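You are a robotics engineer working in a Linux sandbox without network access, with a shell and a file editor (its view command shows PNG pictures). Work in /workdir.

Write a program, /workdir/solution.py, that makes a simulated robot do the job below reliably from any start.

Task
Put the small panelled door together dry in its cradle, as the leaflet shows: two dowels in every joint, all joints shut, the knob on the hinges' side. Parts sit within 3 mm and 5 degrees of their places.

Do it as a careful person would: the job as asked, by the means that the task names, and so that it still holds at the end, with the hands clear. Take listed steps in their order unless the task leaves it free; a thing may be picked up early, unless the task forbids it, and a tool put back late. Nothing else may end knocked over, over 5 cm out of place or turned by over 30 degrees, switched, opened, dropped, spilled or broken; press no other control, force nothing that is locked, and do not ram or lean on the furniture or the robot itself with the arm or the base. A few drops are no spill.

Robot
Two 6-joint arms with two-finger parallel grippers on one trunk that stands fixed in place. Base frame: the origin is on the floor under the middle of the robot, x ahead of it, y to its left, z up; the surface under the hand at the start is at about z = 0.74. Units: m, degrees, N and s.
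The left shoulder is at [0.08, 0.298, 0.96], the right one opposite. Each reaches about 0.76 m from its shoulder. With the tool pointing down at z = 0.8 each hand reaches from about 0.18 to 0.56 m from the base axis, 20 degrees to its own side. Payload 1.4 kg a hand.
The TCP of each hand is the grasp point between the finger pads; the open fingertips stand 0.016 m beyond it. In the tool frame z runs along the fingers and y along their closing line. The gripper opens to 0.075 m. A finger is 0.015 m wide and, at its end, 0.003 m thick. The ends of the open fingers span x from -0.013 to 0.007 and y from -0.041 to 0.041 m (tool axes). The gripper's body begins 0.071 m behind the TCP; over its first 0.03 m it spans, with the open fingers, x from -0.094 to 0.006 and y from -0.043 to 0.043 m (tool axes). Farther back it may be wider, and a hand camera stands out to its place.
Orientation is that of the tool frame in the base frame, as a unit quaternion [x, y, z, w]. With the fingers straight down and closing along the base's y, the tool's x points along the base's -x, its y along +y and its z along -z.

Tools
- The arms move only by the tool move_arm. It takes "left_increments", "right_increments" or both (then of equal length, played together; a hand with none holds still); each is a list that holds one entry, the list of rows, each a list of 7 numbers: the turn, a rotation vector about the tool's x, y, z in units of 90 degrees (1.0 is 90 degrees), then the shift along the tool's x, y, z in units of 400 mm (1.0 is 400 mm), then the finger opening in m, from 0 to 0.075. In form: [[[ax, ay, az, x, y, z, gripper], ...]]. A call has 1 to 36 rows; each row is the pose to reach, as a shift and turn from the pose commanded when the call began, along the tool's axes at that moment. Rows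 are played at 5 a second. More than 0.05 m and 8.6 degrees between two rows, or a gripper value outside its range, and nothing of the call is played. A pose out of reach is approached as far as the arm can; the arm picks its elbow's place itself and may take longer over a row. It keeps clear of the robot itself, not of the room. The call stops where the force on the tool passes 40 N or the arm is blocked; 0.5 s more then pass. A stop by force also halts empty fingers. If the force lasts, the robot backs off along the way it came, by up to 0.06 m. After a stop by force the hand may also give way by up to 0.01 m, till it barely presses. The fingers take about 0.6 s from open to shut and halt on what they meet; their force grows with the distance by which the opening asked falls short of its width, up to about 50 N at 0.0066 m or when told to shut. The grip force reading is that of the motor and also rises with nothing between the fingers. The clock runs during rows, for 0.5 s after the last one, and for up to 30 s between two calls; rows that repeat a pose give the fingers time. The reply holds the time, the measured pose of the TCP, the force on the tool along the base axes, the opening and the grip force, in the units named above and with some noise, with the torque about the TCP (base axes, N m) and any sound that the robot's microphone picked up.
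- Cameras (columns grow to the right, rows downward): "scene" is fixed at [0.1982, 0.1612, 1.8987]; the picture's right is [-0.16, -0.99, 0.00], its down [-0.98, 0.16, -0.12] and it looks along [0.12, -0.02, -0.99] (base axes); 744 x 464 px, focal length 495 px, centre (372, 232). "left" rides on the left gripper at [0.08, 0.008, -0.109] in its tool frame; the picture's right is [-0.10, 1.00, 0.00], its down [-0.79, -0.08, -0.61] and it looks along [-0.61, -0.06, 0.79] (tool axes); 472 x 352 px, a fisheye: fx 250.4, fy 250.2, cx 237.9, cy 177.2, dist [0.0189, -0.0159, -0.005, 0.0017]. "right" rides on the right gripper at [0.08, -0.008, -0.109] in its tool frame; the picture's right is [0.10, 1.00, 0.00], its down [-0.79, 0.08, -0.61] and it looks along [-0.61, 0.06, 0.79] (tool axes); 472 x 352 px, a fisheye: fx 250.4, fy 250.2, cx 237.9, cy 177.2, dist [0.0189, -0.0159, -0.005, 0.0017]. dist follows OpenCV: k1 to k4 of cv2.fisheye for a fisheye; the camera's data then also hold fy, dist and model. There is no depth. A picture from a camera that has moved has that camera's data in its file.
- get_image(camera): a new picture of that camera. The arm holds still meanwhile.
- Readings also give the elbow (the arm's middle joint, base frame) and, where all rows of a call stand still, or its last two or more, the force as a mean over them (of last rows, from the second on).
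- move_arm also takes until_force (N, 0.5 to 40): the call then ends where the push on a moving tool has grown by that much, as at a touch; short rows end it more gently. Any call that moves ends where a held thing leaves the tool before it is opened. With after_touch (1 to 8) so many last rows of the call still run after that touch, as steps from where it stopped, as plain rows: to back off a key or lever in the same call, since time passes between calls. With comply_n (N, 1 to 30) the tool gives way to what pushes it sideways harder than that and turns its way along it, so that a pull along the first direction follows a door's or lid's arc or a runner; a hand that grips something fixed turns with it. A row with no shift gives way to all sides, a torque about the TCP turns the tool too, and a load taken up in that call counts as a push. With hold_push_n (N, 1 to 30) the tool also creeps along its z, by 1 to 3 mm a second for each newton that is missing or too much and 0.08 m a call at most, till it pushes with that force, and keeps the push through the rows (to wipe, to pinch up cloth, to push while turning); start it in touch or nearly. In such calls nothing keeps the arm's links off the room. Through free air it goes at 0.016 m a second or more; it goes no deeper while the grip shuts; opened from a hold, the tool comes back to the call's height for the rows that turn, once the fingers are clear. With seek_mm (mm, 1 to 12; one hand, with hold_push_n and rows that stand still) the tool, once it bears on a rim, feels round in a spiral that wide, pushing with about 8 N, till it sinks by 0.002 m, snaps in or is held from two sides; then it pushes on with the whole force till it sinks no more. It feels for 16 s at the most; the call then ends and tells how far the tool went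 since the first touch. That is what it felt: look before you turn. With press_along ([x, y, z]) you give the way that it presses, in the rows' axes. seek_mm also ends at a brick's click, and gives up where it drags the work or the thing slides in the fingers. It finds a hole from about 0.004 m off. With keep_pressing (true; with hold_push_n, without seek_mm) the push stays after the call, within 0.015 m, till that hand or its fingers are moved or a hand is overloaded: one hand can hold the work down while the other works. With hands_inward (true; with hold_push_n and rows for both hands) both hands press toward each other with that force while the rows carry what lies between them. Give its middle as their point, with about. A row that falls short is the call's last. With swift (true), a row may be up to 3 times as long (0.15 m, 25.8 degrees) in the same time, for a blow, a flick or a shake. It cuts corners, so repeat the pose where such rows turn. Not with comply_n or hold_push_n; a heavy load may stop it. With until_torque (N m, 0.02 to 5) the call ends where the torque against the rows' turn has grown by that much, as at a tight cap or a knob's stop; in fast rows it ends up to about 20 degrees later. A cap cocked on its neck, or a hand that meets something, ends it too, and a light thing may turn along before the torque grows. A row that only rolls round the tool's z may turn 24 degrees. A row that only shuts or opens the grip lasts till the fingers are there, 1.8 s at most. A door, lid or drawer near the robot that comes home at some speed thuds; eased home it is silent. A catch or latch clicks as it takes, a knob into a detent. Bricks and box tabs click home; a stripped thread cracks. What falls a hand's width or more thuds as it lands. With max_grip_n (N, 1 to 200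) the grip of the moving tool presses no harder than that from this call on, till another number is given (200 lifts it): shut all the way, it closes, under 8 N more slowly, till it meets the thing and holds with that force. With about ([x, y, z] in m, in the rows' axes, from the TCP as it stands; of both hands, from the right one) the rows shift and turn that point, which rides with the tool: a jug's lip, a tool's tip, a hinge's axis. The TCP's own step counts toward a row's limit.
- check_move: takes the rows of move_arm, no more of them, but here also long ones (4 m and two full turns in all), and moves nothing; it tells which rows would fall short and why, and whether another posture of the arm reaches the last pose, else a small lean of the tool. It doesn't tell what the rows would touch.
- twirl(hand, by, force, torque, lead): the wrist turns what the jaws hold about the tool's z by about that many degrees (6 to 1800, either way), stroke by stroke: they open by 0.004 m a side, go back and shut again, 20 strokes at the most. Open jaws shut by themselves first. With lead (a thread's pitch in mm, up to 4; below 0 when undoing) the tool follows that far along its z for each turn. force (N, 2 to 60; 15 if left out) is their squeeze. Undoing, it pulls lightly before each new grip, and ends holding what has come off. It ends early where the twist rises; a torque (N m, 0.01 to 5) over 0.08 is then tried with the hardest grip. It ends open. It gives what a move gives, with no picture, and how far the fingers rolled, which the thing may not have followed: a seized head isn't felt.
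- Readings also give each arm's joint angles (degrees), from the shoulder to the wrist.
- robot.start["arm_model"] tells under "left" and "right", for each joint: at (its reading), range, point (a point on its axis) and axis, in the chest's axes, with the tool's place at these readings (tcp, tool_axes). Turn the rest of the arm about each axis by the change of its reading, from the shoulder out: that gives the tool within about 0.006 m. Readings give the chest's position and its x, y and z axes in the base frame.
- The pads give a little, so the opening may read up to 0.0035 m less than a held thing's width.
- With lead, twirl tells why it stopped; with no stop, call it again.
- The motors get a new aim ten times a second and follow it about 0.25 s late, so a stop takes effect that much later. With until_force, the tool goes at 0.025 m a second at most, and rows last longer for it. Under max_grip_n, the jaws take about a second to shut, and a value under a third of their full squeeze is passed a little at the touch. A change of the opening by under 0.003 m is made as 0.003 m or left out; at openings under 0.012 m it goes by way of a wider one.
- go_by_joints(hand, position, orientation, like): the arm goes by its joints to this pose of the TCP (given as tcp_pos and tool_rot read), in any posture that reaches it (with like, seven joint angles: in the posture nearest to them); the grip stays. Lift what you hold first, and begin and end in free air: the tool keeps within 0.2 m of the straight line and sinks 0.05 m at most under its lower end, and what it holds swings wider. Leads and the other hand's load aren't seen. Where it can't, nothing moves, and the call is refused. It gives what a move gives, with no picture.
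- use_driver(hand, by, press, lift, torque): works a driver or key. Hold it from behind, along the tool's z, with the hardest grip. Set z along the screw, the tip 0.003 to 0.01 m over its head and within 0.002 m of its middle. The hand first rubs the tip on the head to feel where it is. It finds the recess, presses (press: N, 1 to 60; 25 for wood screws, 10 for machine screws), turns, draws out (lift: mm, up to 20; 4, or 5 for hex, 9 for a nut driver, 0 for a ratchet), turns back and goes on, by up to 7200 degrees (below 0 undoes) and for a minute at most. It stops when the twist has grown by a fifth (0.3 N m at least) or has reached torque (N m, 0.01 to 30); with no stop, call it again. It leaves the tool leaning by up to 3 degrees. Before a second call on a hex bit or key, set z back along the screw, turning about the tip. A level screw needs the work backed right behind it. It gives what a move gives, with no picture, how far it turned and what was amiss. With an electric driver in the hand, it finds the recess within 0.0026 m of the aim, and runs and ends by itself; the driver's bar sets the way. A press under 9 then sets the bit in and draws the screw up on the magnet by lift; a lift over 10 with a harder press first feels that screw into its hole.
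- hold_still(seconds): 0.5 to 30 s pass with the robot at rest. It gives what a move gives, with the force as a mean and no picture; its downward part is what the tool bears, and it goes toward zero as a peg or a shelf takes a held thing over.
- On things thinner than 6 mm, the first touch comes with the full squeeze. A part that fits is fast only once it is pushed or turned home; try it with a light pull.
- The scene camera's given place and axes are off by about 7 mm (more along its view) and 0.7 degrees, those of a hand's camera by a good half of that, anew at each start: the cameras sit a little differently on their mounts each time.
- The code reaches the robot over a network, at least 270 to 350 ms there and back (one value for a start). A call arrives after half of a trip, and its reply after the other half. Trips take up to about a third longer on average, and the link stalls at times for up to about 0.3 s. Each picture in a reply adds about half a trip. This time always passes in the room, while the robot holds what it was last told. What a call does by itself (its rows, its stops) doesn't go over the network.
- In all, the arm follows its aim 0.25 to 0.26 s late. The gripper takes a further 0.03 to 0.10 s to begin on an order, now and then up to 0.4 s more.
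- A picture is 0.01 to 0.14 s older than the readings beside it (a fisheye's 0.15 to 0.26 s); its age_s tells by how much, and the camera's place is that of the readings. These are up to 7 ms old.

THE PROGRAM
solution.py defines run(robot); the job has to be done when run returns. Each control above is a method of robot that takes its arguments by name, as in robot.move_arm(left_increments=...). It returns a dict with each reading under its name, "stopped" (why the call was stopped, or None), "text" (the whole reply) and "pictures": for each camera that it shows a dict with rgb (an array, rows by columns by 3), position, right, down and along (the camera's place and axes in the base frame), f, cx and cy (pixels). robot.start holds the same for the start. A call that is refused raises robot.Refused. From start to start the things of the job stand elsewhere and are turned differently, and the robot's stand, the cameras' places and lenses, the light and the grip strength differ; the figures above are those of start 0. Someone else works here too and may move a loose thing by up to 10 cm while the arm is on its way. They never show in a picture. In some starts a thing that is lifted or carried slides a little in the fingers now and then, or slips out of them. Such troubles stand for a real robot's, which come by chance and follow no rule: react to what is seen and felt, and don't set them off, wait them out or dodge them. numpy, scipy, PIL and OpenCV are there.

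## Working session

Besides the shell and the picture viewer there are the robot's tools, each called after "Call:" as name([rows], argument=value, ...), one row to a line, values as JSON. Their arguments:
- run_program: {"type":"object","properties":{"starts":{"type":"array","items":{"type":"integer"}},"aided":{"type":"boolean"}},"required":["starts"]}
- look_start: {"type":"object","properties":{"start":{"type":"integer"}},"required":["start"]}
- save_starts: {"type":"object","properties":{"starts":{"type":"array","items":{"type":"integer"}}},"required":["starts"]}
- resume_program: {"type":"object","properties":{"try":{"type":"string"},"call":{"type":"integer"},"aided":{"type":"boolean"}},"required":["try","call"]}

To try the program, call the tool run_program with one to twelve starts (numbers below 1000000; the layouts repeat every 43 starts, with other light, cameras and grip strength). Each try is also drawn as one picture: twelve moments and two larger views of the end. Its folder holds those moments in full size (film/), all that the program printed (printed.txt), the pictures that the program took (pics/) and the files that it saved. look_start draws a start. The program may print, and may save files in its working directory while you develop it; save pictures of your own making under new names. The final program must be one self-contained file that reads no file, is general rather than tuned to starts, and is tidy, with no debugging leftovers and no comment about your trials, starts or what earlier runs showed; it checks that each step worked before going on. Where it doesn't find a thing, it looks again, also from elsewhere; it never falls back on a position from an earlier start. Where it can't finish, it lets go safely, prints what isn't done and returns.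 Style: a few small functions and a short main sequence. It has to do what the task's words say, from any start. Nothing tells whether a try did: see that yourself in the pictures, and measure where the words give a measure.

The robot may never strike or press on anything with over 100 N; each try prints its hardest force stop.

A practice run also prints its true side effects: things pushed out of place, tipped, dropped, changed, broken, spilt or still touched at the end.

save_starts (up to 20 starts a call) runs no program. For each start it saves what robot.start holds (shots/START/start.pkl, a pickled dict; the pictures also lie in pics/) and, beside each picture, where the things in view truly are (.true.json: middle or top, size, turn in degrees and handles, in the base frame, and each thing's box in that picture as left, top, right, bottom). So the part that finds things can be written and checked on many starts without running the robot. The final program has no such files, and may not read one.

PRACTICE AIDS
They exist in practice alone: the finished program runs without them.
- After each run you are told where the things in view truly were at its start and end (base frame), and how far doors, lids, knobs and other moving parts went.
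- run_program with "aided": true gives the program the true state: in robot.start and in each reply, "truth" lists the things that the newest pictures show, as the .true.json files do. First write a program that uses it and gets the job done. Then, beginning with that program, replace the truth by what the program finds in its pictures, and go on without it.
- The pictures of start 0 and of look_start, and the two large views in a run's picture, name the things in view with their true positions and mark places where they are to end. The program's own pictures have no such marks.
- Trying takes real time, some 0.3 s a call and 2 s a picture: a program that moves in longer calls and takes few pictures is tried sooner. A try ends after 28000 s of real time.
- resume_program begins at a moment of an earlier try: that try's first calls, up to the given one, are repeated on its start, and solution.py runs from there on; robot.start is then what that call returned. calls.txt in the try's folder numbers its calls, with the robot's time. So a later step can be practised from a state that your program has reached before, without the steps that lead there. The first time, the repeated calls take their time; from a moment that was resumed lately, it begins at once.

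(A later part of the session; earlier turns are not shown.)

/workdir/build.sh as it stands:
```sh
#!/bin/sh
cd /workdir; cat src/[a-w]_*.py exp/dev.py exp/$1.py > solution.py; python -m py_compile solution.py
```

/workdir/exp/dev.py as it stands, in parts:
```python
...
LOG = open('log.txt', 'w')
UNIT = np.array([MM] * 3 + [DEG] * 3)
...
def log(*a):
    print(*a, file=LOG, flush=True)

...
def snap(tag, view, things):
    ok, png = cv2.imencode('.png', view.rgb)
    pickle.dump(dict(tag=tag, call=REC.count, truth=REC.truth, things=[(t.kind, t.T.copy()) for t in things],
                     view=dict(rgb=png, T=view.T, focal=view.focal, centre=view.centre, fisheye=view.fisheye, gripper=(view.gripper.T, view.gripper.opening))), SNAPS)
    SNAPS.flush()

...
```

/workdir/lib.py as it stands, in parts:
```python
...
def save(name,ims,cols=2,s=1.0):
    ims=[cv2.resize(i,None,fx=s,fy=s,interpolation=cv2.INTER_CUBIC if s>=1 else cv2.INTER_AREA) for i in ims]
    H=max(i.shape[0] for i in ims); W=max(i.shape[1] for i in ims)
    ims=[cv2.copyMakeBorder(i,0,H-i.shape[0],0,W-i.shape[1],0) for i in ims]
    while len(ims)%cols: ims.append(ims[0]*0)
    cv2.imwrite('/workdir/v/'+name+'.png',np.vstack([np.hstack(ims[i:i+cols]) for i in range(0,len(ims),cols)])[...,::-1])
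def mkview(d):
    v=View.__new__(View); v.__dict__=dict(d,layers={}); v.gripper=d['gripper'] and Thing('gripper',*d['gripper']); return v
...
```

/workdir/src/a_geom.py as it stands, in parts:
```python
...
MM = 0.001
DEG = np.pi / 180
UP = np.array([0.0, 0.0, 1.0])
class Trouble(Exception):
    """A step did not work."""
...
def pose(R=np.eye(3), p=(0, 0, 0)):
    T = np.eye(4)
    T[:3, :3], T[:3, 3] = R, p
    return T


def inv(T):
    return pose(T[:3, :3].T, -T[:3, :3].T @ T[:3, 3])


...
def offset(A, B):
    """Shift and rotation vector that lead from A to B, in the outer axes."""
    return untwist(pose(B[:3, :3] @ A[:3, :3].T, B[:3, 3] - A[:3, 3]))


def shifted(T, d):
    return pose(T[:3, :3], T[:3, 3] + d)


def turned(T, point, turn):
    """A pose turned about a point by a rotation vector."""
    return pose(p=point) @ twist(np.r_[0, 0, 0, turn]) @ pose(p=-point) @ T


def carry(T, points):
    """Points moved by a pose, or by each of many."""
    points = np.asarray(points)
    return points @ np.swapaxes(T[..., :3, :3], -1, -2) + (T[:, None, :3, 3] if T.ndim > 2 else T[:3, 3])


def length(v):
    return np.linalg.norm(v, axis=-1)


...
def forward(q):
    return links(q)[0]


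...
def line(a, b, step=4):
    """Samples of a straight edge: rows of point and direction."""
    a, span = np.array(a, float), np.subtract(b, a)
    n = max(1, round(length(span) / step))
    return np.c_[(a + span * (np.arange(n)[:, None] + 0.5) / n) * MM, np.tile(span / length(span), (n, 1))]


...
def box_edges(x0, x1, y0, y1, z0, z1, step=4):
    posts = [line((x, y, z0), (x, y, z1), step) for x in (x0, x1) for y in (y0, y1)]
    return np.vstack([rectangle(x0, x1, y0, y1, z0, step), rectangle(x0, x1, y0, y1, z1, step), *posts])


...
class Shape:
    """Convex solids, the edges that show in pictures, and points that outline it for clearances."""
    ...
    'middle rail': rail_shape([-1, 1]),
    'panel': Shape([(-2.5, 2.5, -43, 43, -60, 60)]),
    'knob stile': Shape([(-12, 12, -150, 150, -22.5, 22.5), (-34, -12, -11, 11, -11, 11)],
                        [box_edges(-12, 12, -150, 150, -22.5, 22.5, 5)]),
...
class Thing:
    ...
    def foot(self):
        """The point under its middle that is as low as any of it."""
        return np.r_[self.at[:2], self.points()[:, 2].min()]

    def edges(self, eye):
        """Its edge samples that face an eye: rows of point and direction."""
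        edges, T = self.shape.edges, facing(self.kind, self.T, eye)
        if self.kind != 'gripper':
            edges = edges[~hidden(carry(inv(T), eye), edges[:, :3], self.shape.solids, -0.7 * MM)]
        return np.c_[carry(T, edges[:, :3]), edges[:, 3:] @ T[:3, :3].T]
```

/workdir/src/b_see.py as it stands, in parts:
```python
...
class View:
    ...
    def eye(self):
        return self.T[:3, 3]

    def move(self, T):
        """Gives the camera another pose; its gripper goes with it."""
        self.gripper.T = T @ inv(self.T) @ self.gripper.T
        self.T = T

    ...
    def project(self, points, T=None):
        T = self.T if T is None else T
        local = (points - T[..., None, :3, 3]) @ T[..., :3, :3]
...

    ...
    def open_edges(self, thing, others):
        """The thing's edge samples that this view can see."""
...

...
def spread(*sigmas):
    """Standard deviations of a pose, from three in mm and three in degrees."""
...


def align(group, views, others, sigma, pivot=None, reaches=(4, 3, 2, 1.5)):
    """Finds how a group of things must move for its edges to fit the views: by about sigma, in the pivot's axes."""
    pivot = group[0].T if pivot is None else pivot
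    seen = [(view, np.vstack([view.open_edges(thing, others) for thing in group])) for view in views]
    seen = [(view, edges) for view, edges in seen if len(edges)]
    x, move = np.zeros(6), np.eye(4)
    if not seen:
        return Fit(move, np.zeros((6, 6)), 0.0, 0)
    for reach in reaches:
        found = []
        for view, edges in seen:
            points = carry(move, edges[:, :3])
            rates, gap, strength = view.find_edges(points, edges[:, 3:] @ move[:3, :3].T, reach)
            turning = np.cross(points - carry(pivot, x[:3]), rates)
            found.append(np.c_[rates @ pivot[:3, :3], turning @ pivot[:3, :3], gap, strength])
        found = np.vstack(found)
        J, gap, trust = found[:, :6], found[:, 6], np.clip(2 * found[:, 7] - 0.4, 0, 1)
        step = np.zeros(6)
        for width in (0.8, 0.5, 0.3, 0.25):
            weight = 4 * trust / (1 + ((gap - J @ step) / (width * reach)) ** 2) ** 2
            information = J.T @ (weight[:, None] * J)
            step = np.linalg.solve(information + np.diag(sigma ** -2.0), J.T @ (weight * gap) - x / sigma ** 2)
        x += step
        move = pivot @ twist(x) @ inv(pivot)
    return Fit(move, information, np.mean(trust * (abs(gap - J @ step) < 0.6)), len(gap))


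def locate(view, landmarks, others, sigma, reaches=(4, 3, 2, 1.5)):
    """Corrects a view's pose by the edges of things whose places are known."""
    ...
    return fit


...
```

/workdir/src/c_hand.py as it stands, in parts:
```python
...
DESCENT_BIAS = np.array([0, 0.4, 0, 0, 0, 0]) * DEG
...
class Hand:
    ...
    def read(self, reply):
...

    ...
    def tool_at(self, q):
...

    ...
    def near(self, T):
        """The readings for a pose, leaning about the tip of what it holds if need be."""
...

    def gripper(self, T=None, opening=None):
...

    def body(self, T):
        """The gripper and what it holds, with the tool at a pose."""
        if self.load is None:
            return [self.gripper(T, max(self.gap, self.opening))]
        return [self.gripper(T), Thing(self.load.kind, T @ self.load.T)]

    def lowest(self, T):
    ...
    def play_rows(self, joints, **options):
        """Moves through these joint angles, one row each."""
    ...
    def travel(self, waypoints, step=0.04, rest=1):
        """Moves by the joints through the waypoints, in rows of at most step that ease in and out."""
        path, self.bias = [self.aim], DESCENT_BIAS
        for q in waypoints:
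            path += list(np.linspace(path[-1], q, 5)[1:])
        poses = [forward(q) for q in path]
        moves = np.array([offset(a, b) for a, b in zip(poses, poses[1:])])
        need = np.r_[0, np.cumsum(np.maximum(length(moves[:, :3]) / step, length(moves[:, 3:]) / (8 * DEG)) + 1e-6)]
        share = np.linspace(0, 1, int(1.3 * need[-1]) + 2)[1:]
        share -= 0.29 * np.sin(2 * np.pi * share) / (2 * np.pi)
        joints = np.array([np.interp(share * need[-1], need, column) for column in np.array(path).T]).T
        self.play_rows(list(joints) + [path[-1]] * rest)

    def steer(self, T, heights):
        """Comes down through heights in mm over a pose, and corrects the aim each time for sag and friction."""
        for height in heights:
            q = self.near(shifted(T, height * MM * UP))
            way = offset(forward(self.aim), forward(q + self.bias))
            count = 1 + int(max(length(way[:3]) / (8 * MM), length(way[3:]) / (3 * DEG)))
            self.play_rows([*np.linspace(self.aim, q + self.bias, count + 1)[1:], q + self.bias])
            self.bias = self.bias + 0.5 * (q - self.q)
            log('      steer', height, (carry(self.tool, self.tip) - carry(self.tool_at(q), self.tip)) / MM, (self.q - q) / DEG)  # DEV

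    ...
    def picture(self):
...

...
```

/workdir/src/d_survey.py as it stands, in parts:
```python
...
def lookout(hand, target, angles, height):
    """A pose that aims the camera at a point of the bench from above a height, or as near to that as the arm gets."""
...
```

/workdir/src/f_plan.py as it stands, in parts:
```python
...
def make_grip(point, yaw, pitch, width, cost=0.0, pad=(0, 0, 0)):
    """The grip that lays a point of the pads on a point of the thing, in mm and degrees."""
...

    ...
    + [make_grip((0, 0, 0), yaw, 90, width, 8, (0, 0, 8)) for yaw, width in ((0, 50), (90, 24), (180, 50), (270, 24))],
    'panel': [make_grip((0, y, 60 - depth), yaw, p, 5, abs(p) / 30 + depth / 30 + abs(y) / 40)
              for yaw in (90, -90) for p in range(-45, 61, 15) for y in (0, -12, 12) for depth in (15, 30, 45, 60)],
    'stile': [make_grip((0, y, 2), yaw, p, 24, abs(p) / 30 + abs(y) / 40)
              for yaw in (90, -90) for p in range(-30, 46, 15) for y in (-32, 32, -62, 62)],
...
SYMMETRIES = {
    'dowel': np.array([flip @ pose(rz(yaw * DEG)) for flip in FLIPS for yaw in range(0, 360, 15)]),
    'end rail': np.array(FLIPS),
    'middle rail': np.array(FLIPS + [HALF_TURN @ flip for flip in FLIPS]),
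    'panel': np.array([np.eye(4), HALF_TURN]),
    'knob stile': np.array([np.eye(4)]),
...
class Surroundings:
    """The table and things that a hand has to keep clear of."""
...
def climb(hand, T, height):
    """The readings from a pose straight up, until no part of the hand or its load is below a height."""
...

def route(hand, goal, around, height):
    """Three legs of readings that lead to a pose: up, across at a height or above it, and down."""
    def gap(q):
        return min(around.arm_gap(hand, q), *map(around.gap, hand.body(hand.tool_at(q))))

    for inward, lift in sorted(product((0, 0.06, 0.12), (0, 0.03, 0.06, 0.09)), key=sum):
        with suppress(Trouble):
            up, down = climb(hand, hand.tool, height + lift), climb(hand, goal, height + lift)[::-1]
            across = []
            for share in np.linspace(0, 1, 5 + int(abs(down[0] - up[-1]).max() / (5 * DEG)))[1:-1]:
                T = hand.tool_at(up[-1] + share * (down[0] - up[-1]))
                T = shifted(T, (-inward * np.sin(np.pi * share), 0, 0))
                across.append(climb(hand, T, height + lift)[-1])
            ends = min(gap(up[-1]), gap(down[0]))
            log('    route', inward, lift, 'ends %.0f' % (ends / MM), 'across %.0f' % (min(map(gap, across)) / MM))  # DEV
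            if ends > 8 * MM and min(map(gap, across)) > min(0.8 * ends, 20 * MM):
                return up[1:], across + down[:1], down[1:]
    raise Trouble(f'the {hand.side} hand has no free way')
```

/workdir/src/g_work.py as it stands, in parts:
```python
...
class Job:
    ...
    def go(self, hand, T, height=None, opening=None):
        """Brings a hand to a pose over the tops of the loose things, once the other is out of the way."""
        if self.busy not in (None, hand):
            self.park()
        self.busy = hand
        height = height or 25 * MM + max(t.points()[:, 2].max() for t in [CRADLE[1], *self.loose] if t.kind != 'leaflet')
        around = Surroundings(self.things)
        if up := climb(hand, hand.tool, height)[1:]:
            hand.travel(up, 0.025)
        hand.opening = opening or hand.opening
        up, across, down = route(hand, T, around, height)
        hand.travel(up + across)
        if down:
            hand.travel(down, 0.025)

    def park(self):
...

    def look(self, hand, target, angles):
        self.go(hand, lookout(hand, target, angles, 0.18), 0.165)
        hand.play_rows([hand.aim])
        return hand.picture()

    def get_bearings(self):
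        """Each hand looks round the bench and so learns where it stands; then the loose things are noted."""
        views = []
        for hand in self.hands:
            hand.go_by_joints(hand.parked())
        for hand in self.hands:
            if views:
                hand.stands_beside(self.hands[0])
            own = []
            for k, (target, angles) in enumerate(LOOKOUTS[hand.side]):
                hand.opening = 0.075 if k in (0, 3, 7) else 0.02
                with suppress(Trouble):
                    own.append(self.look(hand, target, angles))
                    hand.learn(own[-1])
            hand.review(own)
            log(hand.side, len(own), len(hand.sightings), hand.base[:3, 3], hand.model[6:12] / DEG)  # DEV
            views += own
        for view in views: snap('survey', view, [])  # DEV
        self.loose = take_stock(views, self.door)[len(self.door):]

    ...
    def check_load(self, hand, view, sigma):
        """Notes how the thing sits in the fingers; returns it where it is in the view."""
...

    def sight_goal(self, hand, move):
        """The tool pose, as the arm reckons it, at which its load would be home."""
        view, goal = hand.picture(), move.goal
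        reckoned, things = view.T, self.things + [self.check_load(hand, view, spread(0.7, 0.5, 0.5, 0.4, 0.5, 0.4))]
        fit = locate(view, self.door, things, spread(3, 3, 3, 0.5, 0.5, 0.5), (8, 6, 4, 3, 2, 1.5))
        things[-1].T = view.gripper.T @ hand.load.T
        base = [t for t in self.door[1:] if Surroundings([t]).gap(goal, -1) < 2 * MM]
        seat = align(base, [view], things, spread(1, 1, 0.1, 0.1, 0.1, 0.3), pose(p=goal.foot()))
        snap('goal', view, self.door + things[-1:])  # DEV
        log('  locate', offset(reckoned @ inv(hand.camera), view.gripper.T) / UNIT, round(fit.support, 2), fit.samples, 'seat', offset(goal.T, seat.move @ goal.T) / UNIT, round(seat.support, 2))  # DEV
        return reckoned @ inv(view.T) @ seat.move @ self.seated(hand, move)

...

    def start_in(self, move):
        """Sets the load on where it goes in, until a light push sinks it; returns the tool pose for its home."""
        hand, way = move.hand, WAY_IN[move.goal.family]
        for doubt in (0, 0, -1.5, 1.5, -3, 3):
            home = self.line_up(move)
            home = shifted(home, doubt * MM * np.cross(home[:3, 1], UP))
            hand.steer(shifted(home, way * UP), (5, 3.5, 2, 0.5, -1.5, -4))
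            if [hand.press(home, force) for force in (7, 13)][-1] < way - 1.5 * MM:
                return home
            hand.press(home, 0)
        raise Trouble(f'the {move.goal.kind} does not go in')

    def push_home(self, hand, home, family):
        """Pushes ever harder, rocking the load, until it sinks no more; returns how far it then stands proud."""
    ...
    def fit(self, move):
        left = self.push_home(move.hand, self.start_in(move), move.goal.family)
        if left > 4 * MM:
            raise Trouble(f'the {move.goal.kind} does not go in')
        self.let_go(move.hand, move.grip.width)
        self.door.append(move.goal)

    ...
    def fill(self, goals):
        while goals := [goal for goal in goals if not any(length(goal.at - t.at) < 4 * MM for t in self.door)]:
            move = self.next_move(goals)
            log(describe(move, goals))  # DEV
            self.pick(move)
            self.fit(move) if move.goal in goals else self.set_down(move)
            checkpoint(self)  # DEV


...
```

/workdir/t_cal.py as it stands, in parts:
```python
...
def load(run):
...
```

Call:
resume_program(try="026_start0", call=359, aided=true)

```text
start 0: the program ran to its end; ended at 733 s after 4 calls; force stops 0; side effects: door rail is still touched; picture: runs/028_start0/film.png
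truly, at the start (base frame, m): knob stile middle [0.335, -0.048, 0.762], turned -89.0 degrees; end rail middle [0.374, 0.313, 0.795], turned -98.0 degrees; twin-grooved rail middle [0.335, 0.171, 0.795], turned 97.0 degrees; end rail middle [0.413, 0.66, 0.795], turned -166.0 degrees; plywood door panel middle [0.315, 0.563, 0.806], turned -69.0 degrees; plywood door panel middle [0.357, 0.45, 0.806], turned -69.0 degrees; fluted dowel middle [0.255, 0.01, 0.76], turned 90.0 degrees; fluted dowel middle [0.267, 0.124, 0.76], turned 43.0 degrees; fluted dowel middle [0.36, 0.123, 0.76], turned -177.0 degrees; fluted dowel middle [0.588, -0.182, 0.76], turned 179.0 degrees; fluted dowel middle [0.458, -0.045, 0.76], turned 120.0 degrees; fluted dowel middle [0.395, 0.084, 0.76], turned -167.0 degrees; fluted dowel middle [0.375, 0.195, 0.76], turned -150.0 degrees; fluted dowel middle [0.265, 0.047, 0.76], turned 160.0 degrees; fluted dowel middle [0.42, 0.004, 0.76], turned 122.0 degrees; fluted dowel middle [0.32, -0.271, 0.76], turned -129.0 degrees
truly, at the end (base frame, m): knob stile middle [0.335, -0.048, 0.762], turned -89.0 degrees; end rail middle [0.56, 0.447, 0.752], turned 31.0 degrees; twin-grooved rail middle [0.317, 0.391, 0.752], turned -159.0 degrees; end rail middle [0.34, 0.53, 0.863], turned -160.0 degrees; plywood door panel middle [0.304, 0.558, 0.809], turned -69.0 degrees; plywood door panel middle [0.345, 0.446, 0.809], turned -69.0 degrees; fluted dowel middle [0.494, 0.358, 0.785], turned 160.0 degrees; fluted dowel middle [0.588, -0.182, 0.76], turned 179.0 degrees; fluted dowel middle [0.458, -0.045, 0.76], turned 120.0 degrees; fluted dowel middle [0.32, -0.271, 0.76], turned -129.0 degrees; fluted dowel middle [0.388, -0.226, 0.76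], turned -106.0 degrees; slotted block middle [0.333, 0.506, 0.758], turned -69.0 degrees; wide top board middle [0.317, -0.677, 0.764], turned -90.0 degrees; hinge stile middle [0.495, 0.221, 0.774], turned -90.0 degrees; narrow top board middle [0.317, -0.781, 0.764], turned -90.0 degrees; long board rest middle [0.317, -0.775, 0.75], turned -90.0 degrees
<run_path>.Trouble: the panel is not where it was
```

```bash
cd /workdir; python - <<'EOF'
p='src/g_work.py'; s=open(p).read()
s=s.replace('''        around = Surroundings(self.things)
        if up := climb(hand, hand.tool, height)[1:]:
            hand.travel(up, 0.025)
        hand.opening = opening or hand.opening
        up, across, down = route(hand, T, around, height)
        hand.travel(up + across)
        if down:
            hand.travel(down, 0.025)
''','''        opening = hand.opening if opening is None else opening
        up, across, down = route(hand, T, Surroundings(self.things), height, opening)
        hand.travel(up, 0.025)
        hand.opening = opening
        hand.travel(across)
        hand.travel(down, 0.025)
''')
s=s.replace('''    def look(self, hand, target, angles):
        self.go(hand, lookout(hand, target, angles, 0.18), 0.165)''','''    def look(self, hand, target, angles, opening):
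        self.go(hand, lookout(hand, target, angles, 0.18), 0.165, opening)''')
s=s.replace('''                hand.opening = 0.075 if k in (0, 3, 7) else 0.02
                with suppress(Trouble):
                    own.append(self.look(hand, target, angles))''','''                with suppress(Trouble):
                    own.append(self.look(hand, target, angles, 0.075 if k in (0, 3, 7) else 0.02))''')
open(p,'w').write(s)
p='src/c_hand.py'; s=open(p).read()
s=s.replace('''    def body(self, T):
        """The gripper and what it holds, with the tool at a pose."""
        if self.load is None:
            return [self.gripper(T, max(self.gap, self.opening))]
        return [self.gripper(T), Thing(self.load.kind, T @ self.load.T)]
''','''    def body(self, T, opening=None):
        """The gripper with the tool at a pose, and what it holds or else how it is at another opening."""
        return [self.gripper(T), Thing(self.load.kind, T @ self.load.T) if self.load else self.gripper(T, opening)]
''')
s=s.replace('''        path, self.bias = [self.aim], DESCENT_BIAS
''','''        path, self.bias = [self.aim], DESCENT_BIAS
        if not waypoints:
            return
''')
open(p,'w').write(s)
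p='src/f_plan.py'; s=open(p).read()
s=s.replace("def route(hand, goal, around, height):","def route(hand, goal, around, height, opening):")
s=s.replace("hand.body(hand.tool_at(q))","hand.body(hand.tool_at(q), opening)")
s=s.replace("(0, 0.03, 0.06, 0.09))","(0, 0.025, 0.05, 0.075, 0.1))")
open(p,'w').write(s)
EOF
./build.sh f1
```

```text
(no output)
```

Call:
resume_program(try="026_start0", call=359, aided=true)

```text
start 0: the program ran to its end; ended at 905 s after 90 calls; force stops 0; side effects: door panel is still touched; picture: runs/029_start0/film.png
truly, at the start (base frame, m): knob stile middle [0.335, -0.048, 0.762], turned -89.0 degrees; end rail middle [0.374, 0.313, 0.795], turned -98.0 degrees; twin-grooved rail middle [0.335, 0.171, 0.795], turned 97.0 degrees; end rail middle [0.413, 0.66, 0.795], turned -166.0 degrees; plywood door panel middle [0.315, 0.563, 0.806], turned -69.0 degrees; plywood door panel middle [0.357, 0.45, 0.806], turned -69.0 degrees; fluted dowel middle [0.255, 0.01, 0.76], turned 90.0 degrees; fluted dowel middle [0.267, 0.124, 0.76], turned 43.0 degrees; fluted dowel middle [0.36, 0.123, 0.76], turned -177.0 degrees; fluted dowel middle [0.588, -0.182, 0.76], turned 179.0 degrees; fluted dowel middle [0.458, -0.045, 0.76], turned 120.0 degrees; fluted dowel middle [0.395, 0.084, 0.76], turned -167.0 degrees; fluted dowel middle [0.375, 0.195, 0.76], turned -150.0 degrees; fluted dowel middle [0.265, 0.047, 0.76], turned 160.0 degrees; fluted dowel middle [0.42, 0.004, 0.76], turned 122.0 degrees; fluted dowel middle [0.32, -0.271, 0.76], turned -129.0 degrees
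truly, at the end (base frame, m): knob stile middle [0.335, -0.048, 0.762], turned -89.0 degrees; end rail middle [0.495, 0.346, 0.84], turned -92.0 degrees; twin-grooved rail middle [0.412, 0.262, 0.755], turned 39.0 degrees; end rail middle [0.495, 0.095, 0.84], turned 91.0 degrees; plywood door panel middle [0.472, 0.124, 0.81], turned -11.0 degrees; plywood door panel middle [0.494, 0.284, 0.845], turned 90.0 degrees; fluted dowel middle [0.36, 0.123, 0.76], turned -177.0 degrees; fluted dowel middle [0.588, -0.182, 0.76], turned 179.0 degrees; fluted dowel middle [0.458, -0.045, 0.76], turned 120.0 degrees; fluted dowel middle [0.495, 0.232, 0.784], turned -162.0 degrees; fluted dowel middle [0.375, 0.195, 0.76], turned -150.0 degrees; fluted dowel middle [0.32, -0.271, 0.76], turned -129.0 degrees; fluted dowel middle [0.388, -0.226, 0.76], turned -106.0 degrees; hinge stile middle [0.495, 0.22, 0.762], turned -90.0 degrees; slotted block middle [0.334, 0.506, 0.754], turned -69.0 degrees; wide top board middle [0.317, -0.677, 0.764], turned -90.0 degrees
<run_path>.Trouble: the panel does not go in
```

```bash
cd /workdir; ./L 029 | grep -v steer | head -70
```

```text
MOVE @359 left panel [-181.2  342.3   64.5] yaw 111 pitch 30 -> [  0.  -62.5  99. ] yaw -90 pitch 30 cost 5.7
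  hover [-0.   2.8 -0.2  0.1 -0.6  0.2] 0.52 105 tool-hover [ 3.  -2.3  4.1  0.1 -0.3 -0.1]
  shut 4.1000000000000005 [-0.3  0.7 -0.7 -0.1  0.2 -0.2]
  load [ 2.3 -0.1  0.5  0.2 -0.1  0.1] 0.43 116
  load [-0.2 -0.   0.1 -0.2 -0.2 -0. ] 0.64 117
  locate [ 1.7  0.9 -0.1 -0.1  0.4  0.1] 0.86 211 seat [-0.2  0.2  0.   0.   0.   0.1] 0.8
  load [-0.5  0.   0.1  0.  -0.2  0. ] 0.61 117
  locate [1.4 0.5 0.1 0.  0.4 0. ] 0.9 219 seat [-0.4  0.   0.  -0.  -0.   0.4] 0.88
  press 7 0 [  1.1   0.6 116.3] [ 0.2 -0.6  0. ] [1.2 0.3 7.3]
  press 13 0 [  1.2   0.4 116.7] [ 0.1 -0.6 -0.1] [-0.4  0.5 12.5]
  press 0 0 [ -1.2  -1.5 115.9] [-0.3 -0.2 -0.1] [1.7 0.2 0.6]
  load [-0.6  0.   0.2 -0.1 -0.4 -0.1] 0.63 118
  locate [ 1.7  0.3 -0.8 -0.1  0.5  0.1] 0.93 217 seat [-0.2  0.3  0.  -0.   0.   0.2] 0.88
  load [-0.  -0.   0.2  0.  -0.2 -0.1] 0.56 118
  locate [ 1.1  0.6 -0.4 -0.   0.4  0.1] 0.9 229 seat [-0.1  0.1 -0.   0.   0.   0. ] 0.82
  press 7 0 [  0.7   2.1 113.7] [ 0.5 -0.3  0. ] [-1.7  0.   5.6]
  press 13 0 [ -0.3  -1.5 110.8] [ 0.9 -0.4 -0.7] [-2.4 -2.2 10. ]
  press 16 12 [-9.8 -5.3 81.9] [ 1.4  3.3 -1.9] [-2.1 -2.7  3.8]
  press 19 12 [-7.8  1.4 40.8] [ 2.2  3.4 -1.6] [-1.3 -1.4  4.2]
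  press 22 12 [-1.7 -1.1 36. ] [-0.   0.7  0.1] [-0.7  1.2 19. ]
  press 25 12 [-12.2 -10.2   2. ] [ 0.6  2.6 -3.1] [-0.9 -6.5 12.2]
  press 28 12 [-12.4 -22.8 -23.1] [ 0.1  1.5 -3.6] [-1.4 -8.7 18.1]
  press 8 0 [-10.6 -25.9 -22.6] [-1.7  1.2 -2.6] [-3.1 -5.1  7.4]
  press 0 0 [ -9.3 -27.3 -19.8] [-3.4  1.5 -1.5] [-1.8 -3.5 -0.6]
== checkpoint 412 t=822
MOVE @412 left panel [-138.1  230.4   64.6] yaw 111 pitch 15 -> [ 0.  62.5 99. ] yaw -90 pitch 15 cost 7.3
  hover [ 1.  -1.1 -0.1  0.2 -0.6  1.1] 0.56 123 tool-hover [ 1.   1.   2.4 -0.2 -0.2 -0.1]
  shut 4.1000000000000005 [-1.3 -0.9 -1.5  0.   0.1  0.1]
  load [-0.3 -1.2  0.1  1.3 -0.4  1.2] 0.43 91
  load [ 0.1  0.8  0.1 -1.2 -0.  -0.3] 0.52 92
  locate [ 0.3 -0.1  0.7  0.2  0.2  0.1] 0.7 425 seat [ 0.2  0.   0.  -0.  -0.   0.1] 0.53
  load [-0.1  0.1  0.1 -0.  -0.  -0.3] 0.49 91
  locate [-0.1 -0.1  0.3  0.1  0.3  0.1] 0.75 380 seat [-0.6  0.1 -0.  -0.  -0.  -0.6] 0.58
  press 7 0 [ -3.9   1.6 100.9] [ 0.4  1.7 -0.2] [-1.7 -0.7  1.5]
  press 13 0 [-1.3  2.7 74.4] [ 0.7  2.1 -0.9] [-0.  -0.9  1.9]
  press 16 12 [-2.   3.1 29.5] [ 0.9  2.9 -1.1] [-1.  -0.5 -1.3]
  press 19 12 [-1.9  3.3  7.9] [ 0.9  1.1 -1. ] [-0.8  0.8 11.4]
  press 22 12 [0.1 4.1 6.4] [ 1.  -0.2 -0.7] [-0.9 -0.5 21.2]
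  press 25 12 [-1.8  4.3  5.2] [ 1.   0.1 -0.7] [-0.6 -0.9 24.5]
  press 28 12 [-2.9  4.7  1. ] [ 1.1  0.4 -0.5] [-2.7 -1.3 26.6]
  press 28 12 [-2.7  4.4  1.1] [ 1.1  0.1 -0.4] [-0.9  0.4 28.4]
  press 8 0 [-0.7  3.9  5.8] [ 0.9  0.2 -0.4] [-3.7 -0.7  6.5]
  press 0 0 [-1.   3.2  5.8] [ 0.8  0.1 -0.2] [ 2.   0.2 -0. ]
Traceback (most recent call last):
<run_path>.Trouble: the panel does not go in
```

View /workdir/runs/029_start0/film.png

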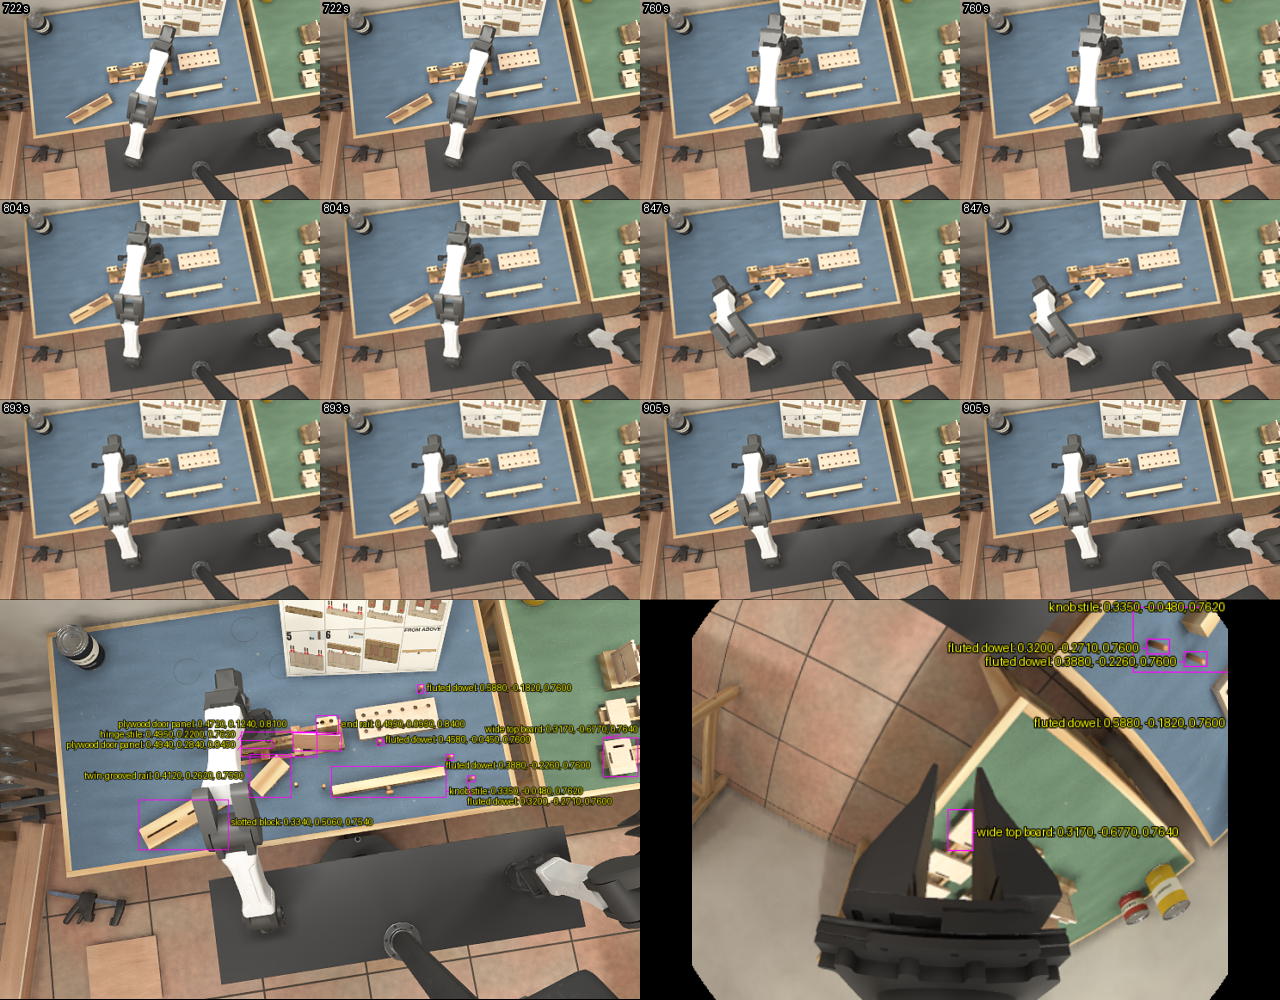

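```bash
cd /workdir; cat > snaps.py <<'EOF'
from lib import *
def load(run):
    out=[]; f=open(glob.glob(f'/workdir/runs/{run}*/snaps.pkl')[0],'rb')
    while True:
        try: d=pickle.load(f)
        except EOFError: break
        d['view']['rgb']=cv2.imdecode(d['view']['rgb'],1); d['v']=mkview(d['view']); d['T']=[Thing(*t) for t in d['things']]; out.append(d)
    return out
def draw(d,s=2,marks=True):
    v=d['v']; im=cv2.resize(v.rgb,None,fx=s,fy=s,interpolation=cv2.INTER_CUBIC)
    for t in d['T'] if marks else []:
        for u in v.project(v.open_edges(t,d['T'])[:,:3]): cv2.circle(im,tuple((((u+.5)*s-.5)*16).astype(int)),10,(0,255,0),-1,shift=4)
    return im
if __name__=='__main__':
    S=load(sys.argv[1])
    if len(sys.argv)==2: print([(i,d['tag'],d['call']) for i,d in enumerate(S)])
    else: save('m',[draw(S[abs(int(k))],2,k[0]!='-')[100:,150:800] for k in sys.argv[2:]],2)
EOF
python snaps.py 029; python snaps.py 029 0 1 -5 5; python - <<'EOF'
import sys; sys.path.insert(0,'/workdir')
from snaps import *
S=load('029')
for t in S[5]['truth']:
    if 'panel' in str(t) or 'rail' in str(t): print(t)
EOF
```

```text
[(0, 'hover', 363), (1, 'load', 370), (2, 'load', 374), (3, 'goal', 374), (4, 'load', 379), (5, 'goal', 379), (6, 'load', 391), (7, 'goal', 391), (8, 'load', 396), (9, 'goal', 396), (10, 'hover', 416), (11, 'load', 425), (12, 'load', 428), (13, 'goal', 428), (14, 'load', 433), (15, 'goal', 433)]
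{'name': 'end rail', 'centre': [0.495, 0.345, 0.84], 'size': [0.05, 0.024, 0.11], 'yaw': -90.0, 'tilt': 0, 'foot_top_z': [0.785, 0.895]}
{'name': 'twin-grooved rail', 'centre': [0.495, 0.22, 0.84], 'size': [0.05, 0.024, 0.11], 'yaw': 90.0, 'tilt': 0, 'foot_top_z': [0.785, 0.895]}
{'name': 'end rail', 'centre': [0.494, 0.095, 0.84], 'size': [0.05, 0.024, 0.11], 'yaw': 90.0, 'tilt': 0, 'foot_top_z': [0.785, 0.895]}
{'name': 'plywood door panel', 'centre': [0.493, 0.158, 0.965], 'size': [0.086, 0.005, 0.12], 'yaw': 90.0, 'tilt': 1, 'foot_top_z': [0.905, 1.025]}
{'name': 'plywood door panel', 'centre': [0.357, 0.45, 0.806], 'size': [0.086, 0.005, 0.12], 'yaw': -69.0, 'tilt': 0, 'foot_top_z': [0.746, 0.866]}
```

View /workdir/v/m.png

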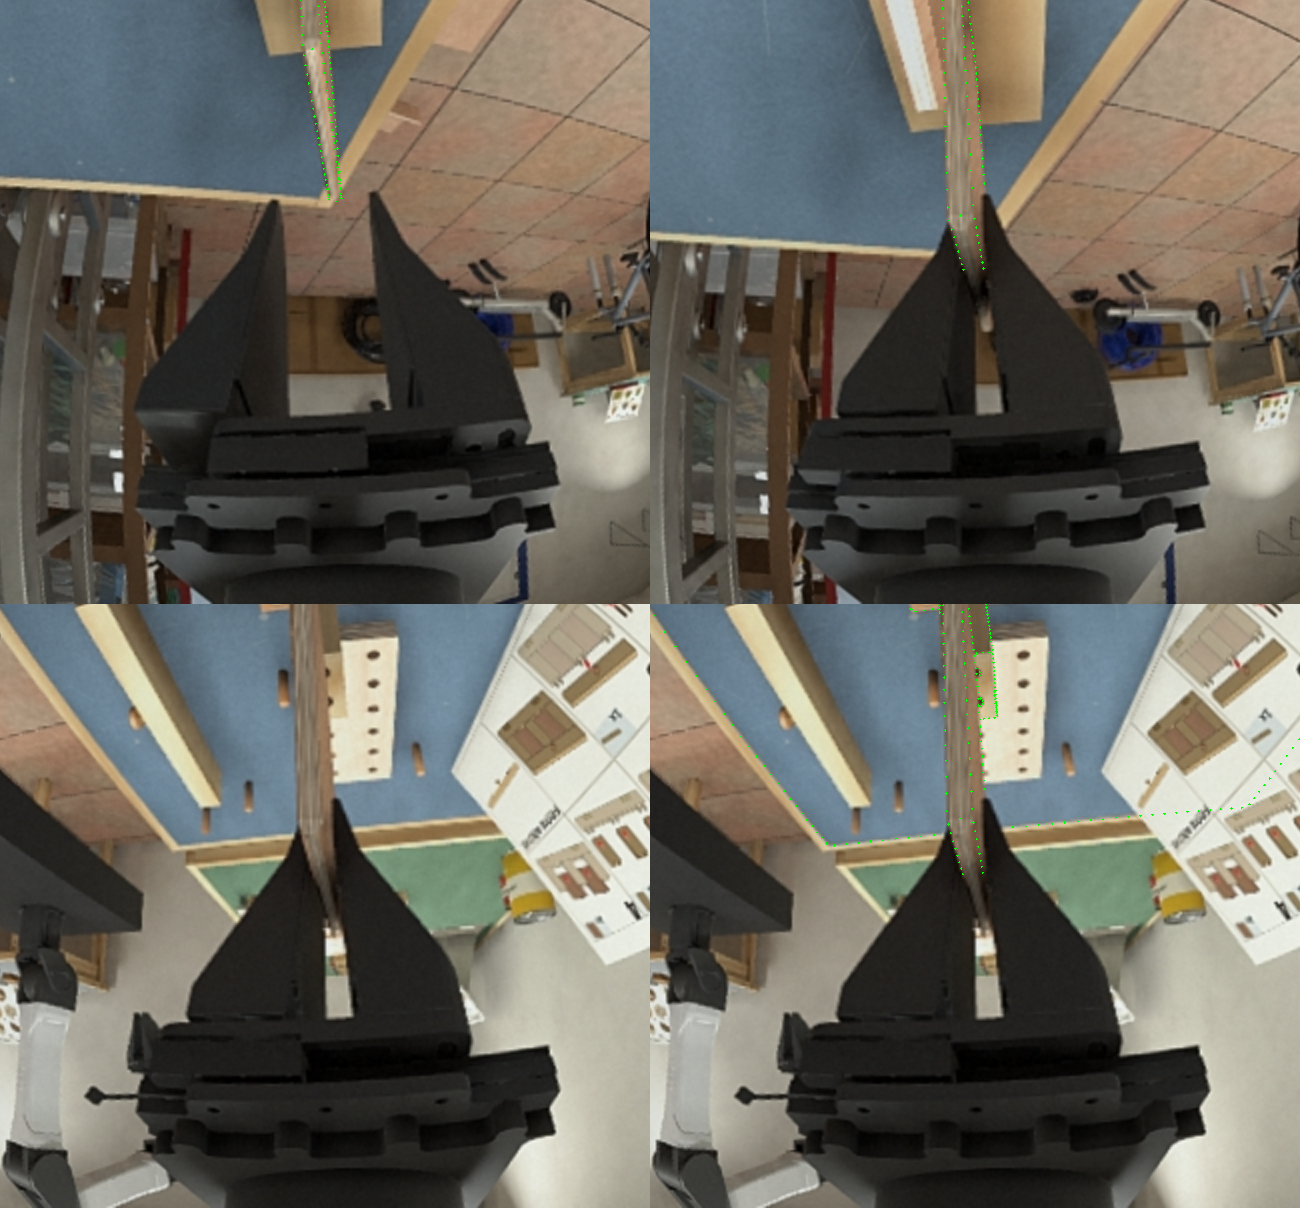

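```bash
cd /workdir; sed -i 's/\[100:,150:800\]/[:420,170:770]/' snaps.py; python snaps.py 029 -5 5 -15 15
```

```text
(no output)
```

View /workdir/v/m.png

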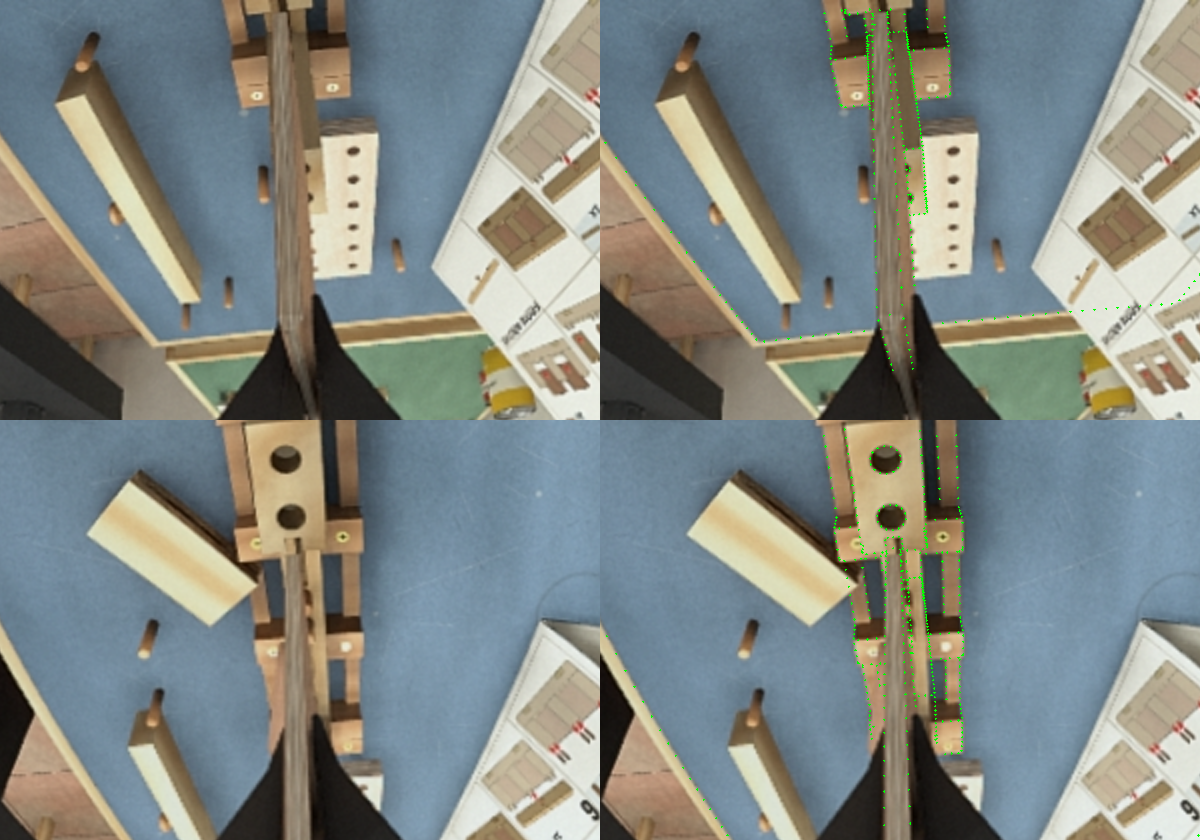

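```bash
cd /workdir; cp -r src old/src_c5a; python - <<'EOF'
p='src/a_geom.py'; s=open(p).read()
s=s.replace("""    'panel': Shape([(-2.5, 2.5, -43, 43, -60, 60)]),
""","""    'panel': Shape([(-2.5, 2.5, -43, 43, -60, 60)], [box_edges(-2.5, 2.5, -43, 43, -60, 60)]
                   + [line((-1.5, y, z), (1.5, y, z), 0.5) for y in (-43, 43) for z in (-60, 60)]),
""")
open(p,'w').write(s)

p='src/b_see.py'; s=open(p).read()
s=s.replace('''def align(group, views, others, sigma, pivot=None, reaches=(4, 3, 2, 1.5)):
    """Finds how a group of things must move for its edges to fit the views: by about sigma, in the pivot's axes."""''','''def align(group, views, others, sigma, pivot=None, reaches=(4, 3, 2, 1.5), radius=np.inf):
    """Finds how a group of things must move for its edges to fit the views: by about sigma, in the pivot's axes.

    Only the edges within a radius of the pivot count.
    """''')
s=s.replace('''    seen = [(view, edges) for view, edges in seen if len(edges)]
''','''    seen = [(view, edges[near]) for view, edges in seen if (near := length(edges[:, :3] - pivot[:3, 3]) < radius).any()]
''')
open(p,'w').write(s)

p='src/f_plan.py'; s=open(p).read()
s=s.replace('''    'panel': [make_grip((0, y, 60 - depth), yaw, p, 5, abs(p) / 30 + depth / 30 + abs(y) / 40)
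              for yaw in (90, -90) for p in range(-45, 61, 15) for y in (0, -12, 12) for depth in (15, 30, 45, 60)],
''','''    'panel': [make_grip((0, y, 60 - depth), 90, p, 5, abs(p - 8) / 30 + depth / 30 + abs(y) / 40)
              for p in range(-40, 25, 8) for y in (0, -12, 12, 24) for depth in (15, 30, 45, 60)],
''')
open(p,'w').write(s)

p='src/c_hand.py'; s=open(p).read()
s=s.replace('''    def steer(self, T, heights):
        """Comes down through heights in mm over a pose, and corrects the aim each time for sag and friction."""
        for height in heights:
            q = self.near(shifted(T, height * MM * UP))
            way = offset(forward(self.aim), forward(q + self.bias))
            count = 1 + int(max(length(way[:3]) / (8 * MM), length(way[3:]) / (3 * DEG)))
            self.play_rows([*np.linspace(self.aim, q + self.bias, count + 1)[1:], q + self.bias])
            self.bias = self.bias + 0.5 * (q - self.q)
''','''    def glide(self, poses, step=8 * MM):
        """Moves slowly through poses that lie close together."""
        rows = [self.aim]
        for aim in [self.near(T) + self.bias for T in poses]:
            way = offset(forward(rows[-1]), forward(aim))
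            count = 1 + int(max(length(way[:3]), 0.15 * length(way[3:])) / step)
            rows += list(np.linspace(rows[-1], aim, count + 1)[1:])
        self.play_rows(rows[1:] + rows[-1:])

    def steer(self, T, heights):
        """Comes down through heights in mm over a pose, and corrects the aim each time for sag and friction."""
        for height in heights:
            q = self.near(shifted(T, height * MM * UP))
            self.glide([shifted(T, height * MM * UP)])
            self.bias = self.bias + 0.5 * (q - self.q)
''')
open(p,'w').write(s)

p='src/g_work.py'; s=open(p).read()
a=s.index('    def sight_goal(self, hand, move):'); b=s.index('    def start_in(self, move):')
s=s[:a]+'''    def sight_goal(self, hand, move, mouth):
        """The tool pose, as the arm reckons it, at which its load would be home, by what shows round a point."""
        view, goal = hand.picture(), move.goal
        reckoned, things = view.T, self.things + [self.check_load(hand, view, spread(0.7, 0.5, 0.5, 0.4, 0.5, 0.4))]
        fit = locate(view, self.door, things, spread(3, 3, 3, 0.5, 0.5, 0.5), (8, 6, 4, 3, 2, 1.5))
        things[-1].T = view.gripper.T @ hand.load.T
        seat = align(self.door[1:], [view], things, spread(1.5, 1.5, 0.1, 0.1, 0.1, 0.3), pose(p=mouth),
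                     radius=0.16 if goal.family == 'stile' else 0.05)
        snap('goal', view, self.door + things[-1:])  # DEV
        log('  locate', offset(reckoned @ inv(hand.camera), view.gripper.T) / UNIT, round(fit.support, 2), fit.samples, 'seat', (carry(seat.move, mouth) - mouth) / MM, round(seat.support, 2), seat.samples)  # DEV
        return reckoned @ inv(view.T) @ seat.move @ self.seated(hand, move)

    def seated(self, hand, move):
        """The tool pose next to the planned one at which its load lies on the goal."""
        poses = move.goal.T @ SYMMETRIES[move.goal.kind] @ inv(hand.load.T)
        return poses[np.argmax((poses[:, :3, :3] * move.end[:3, :3]).sum((1, 2)))]

    def line_up(self, move, tip, entry):
        """Brings a point of the load to just above where it goes in; returns the tool pose for the load's home.

        The entry leads from that pose to the one at which the load begins to go in.
        """
        hand, home = move.hand, self.seated(move.hand, move)
        hand.tip = carry(inv(home), tip)
        self.go(hand, shifted(entry @ home, 25 * MM * UP))
        for heights in ((19, 14, 10, 7), ()):
            home = self.sight_goal(hand, move, carry(entry, tip))
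            hand.tip = carry(inv(self.seated(hand, move)), tip)
            hand.steer(entry @ home, heights)
        return home

    def thread_in(self, move):
        """Feeds a panel down the grooves: first the corner that the camera sees, then the other one."""
        hand, side = move.hand, np.sign(move.end[1, 0])
        corners = move.goal.foot() + np.outer((1, -1), (0, side * 43 * MM, 0))

        def stage(depth, x=0, y=0, roll=0, lean=0, yaw=0):
            tilted = turned(np.eye(4), corners[0], np.array([-side * roll, -lean, yaw]) * DEG)
            return shifted(tilted, np.array([x, side * y, 116 - depth]) * MM)

        def depths():
            at = carry(hand.tool @ inv(home), corners)
            log('  thread', (at - corners) / MM - (0, 0, 116), offset(home, hand.tool)[3:] / DEG, hand.force)  # DEV
            return 116 - (at - corners)[:, 2] / MM

        home = self.line_up(move, corners[0], stage(0, 0.3, -3, 7, 3))
        hand.steer(stage(0, 0.3, -3, 7, 3) @ home, (5, 3.5, 2))
        for depth, y, roll, lean, corner, needed in ((7, -3, 7, 3, 0, 3), (8, 3, 6, 2, 0, 3), (12, 3, 1.5, 2, 1, 3), (30, 0, 0, 0, 1, 20),
                                                     (60, 0, 0, 0, 1, 50), (90, 0, 0, 0, 1, 80), (119, 0, 0, 0, 1, 113)):
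            hand.glide([stage(depth, 0, y, roll, lean) @ home], 2 * MM)
            for sweep in (2, 4, 6, 8, None):
                if depths()[corner] > needed:
                    break
                if sweep is None:
                    raise Trouble('the panel does not go in')
                hand.glide([stage(depth, k * sweep * (1 - corner / 2), y, roll, lean, -side * k * sweep * corner / 3) @ home for k in (-1, 1, 0)], 1.5 * MM)
            snap('thread', hand.picture(), [])  # DEV

'''+s[b:]
s=s.replace('''            home = self.line_up(move)
''','''            home = self.line_up(move, move.goal.foot(), pose(p=way * UP))
''')
s=s.replace('''        left = self.push_home(move.hand, self.start_in(move), move.goal.family)
        if left > 4 * MM:
''','''        if move.goal.kind == 'panel':
            self.thread_in(move)
        elif self.push_home(move.hand, self.start_in(move), move.goal.family) > 4 * MM:
''')
s=s.replace("""            self.fit(move) if move.goal in goals""","""            self.fit(move) if move.goal in goals""")
open(p,'w').write(s)
p='exp/dev.py'; s=open(p).read()
s=s.replace("    print(*a, file=LOG, flush=True)","    print(*[str(x).replace('\\n', '') if isinstance(x, np.ndarray) else x for x in a], file=LOG, flush=True)")
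open(p,'w').write(s)
EOF
./build.sh f1
```

```text
(no output)
```

Call:
resume_program(try="026_start0", call=359, aided=true)

```text
start 0: the program ran to its end; ended at 786 s after 29 calls; force stops 0; side effects: door panel is still touched; picture: runs/030_start0/film.png
truly, at the start (base frame, m): knob stile middle [0.335, -0.048, 0.762], turned -89.0 degrees; end rail middle [0.374, 0.313, 0.795], turned -98.0 degrees; twin-grooved rail middle [0.335, 0.171, 0.795], turned 97.0 degrees; end rail middle [0.413, 0.66, 0.795], turned -166.0 degrees; plywood door panel middle [0.315, 0.563, 0.806], turned -69.0 degrees; plywood door panel middle [0.357, 0.45, 0.806], turned -69.0 degrees; fluted dowel middle [0.255, 0.01, 0.76], turned 90.0 degrees; fluted dowel middle [0.267, 0.124, 0.76], turned 43.0 degrees; fluted dowel middle [0.36, 0.123, 0.76], turned -177.0 degrees; fluted dowel middle [0.588, -0.182, 0.76], turned 179.0 degrees; fluted dowel middle [0.458, -0.045, 0.76], turned 120.0 degrees; fluted dowel middle [0.395, 0.084, 0.76], turned -167.0 degrees; fluted dowel middle [0.375, 0.195, 0.76], turned -150.0 degrees; fluted dowel middle [0.265, 0.047, 0.76], turned 160.0 degrees; fluted dowel middle [0.42, 0.004, 0.76], turned 122.0 degrees; fluted dowel middle [0.32, -0.271, 0.76], turned -129.0 degrees
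truly, at the end (base frame, m): knob stile middle [0.335, -0.048, 0.762], turned -89.0 degrees; end rail middle [0.495, 0.345, 0.84], turned -90.0 degrees; twin-grooved rail middle [0.495, 0.22, 0.84], turned 90.0 degrees; end rail middle [0.494, 0.095, 0.84], turned 90.0 degrees; plywood door panel middle [0.497, 0.171, 0.958], turned 89.0 degrees; plywood door panel middle [0.357, 0.45, 0.806], turned -69.0 degrees; fluted dowel middle [0.36, 0.123, 0.76], turned -177.0 degrees; fluted dowel middle [0.588, -0.182, 0.76], turned 179.0 degrees; fluted dowel middle [0.458, -0.045, 0.76], turned 120.0 degrees; fluted dowel middle [0.375, 0.195, 0.76], turned -150.0 degrees; fluted dowel middle [0.32, -0.271, 0.76], turned -129.0 degrees; fluted dowel middle [0.388, -0.226, 0.76], turned -106.0 degrees; hinge stile middle [0.495, 0.22, 0.762], turned -90.0 degrees; wide top board middle [0.317, -0.677, 0.764], turned -90.0 degrees; dowel holder middle [0.515, -0.105, 0.751], turned -90.0 degrees; leaflet middle [0.758, -0.043, 0.873], turned -97.0 degrees
<run_path>.Trouble: the panel does not go in
```

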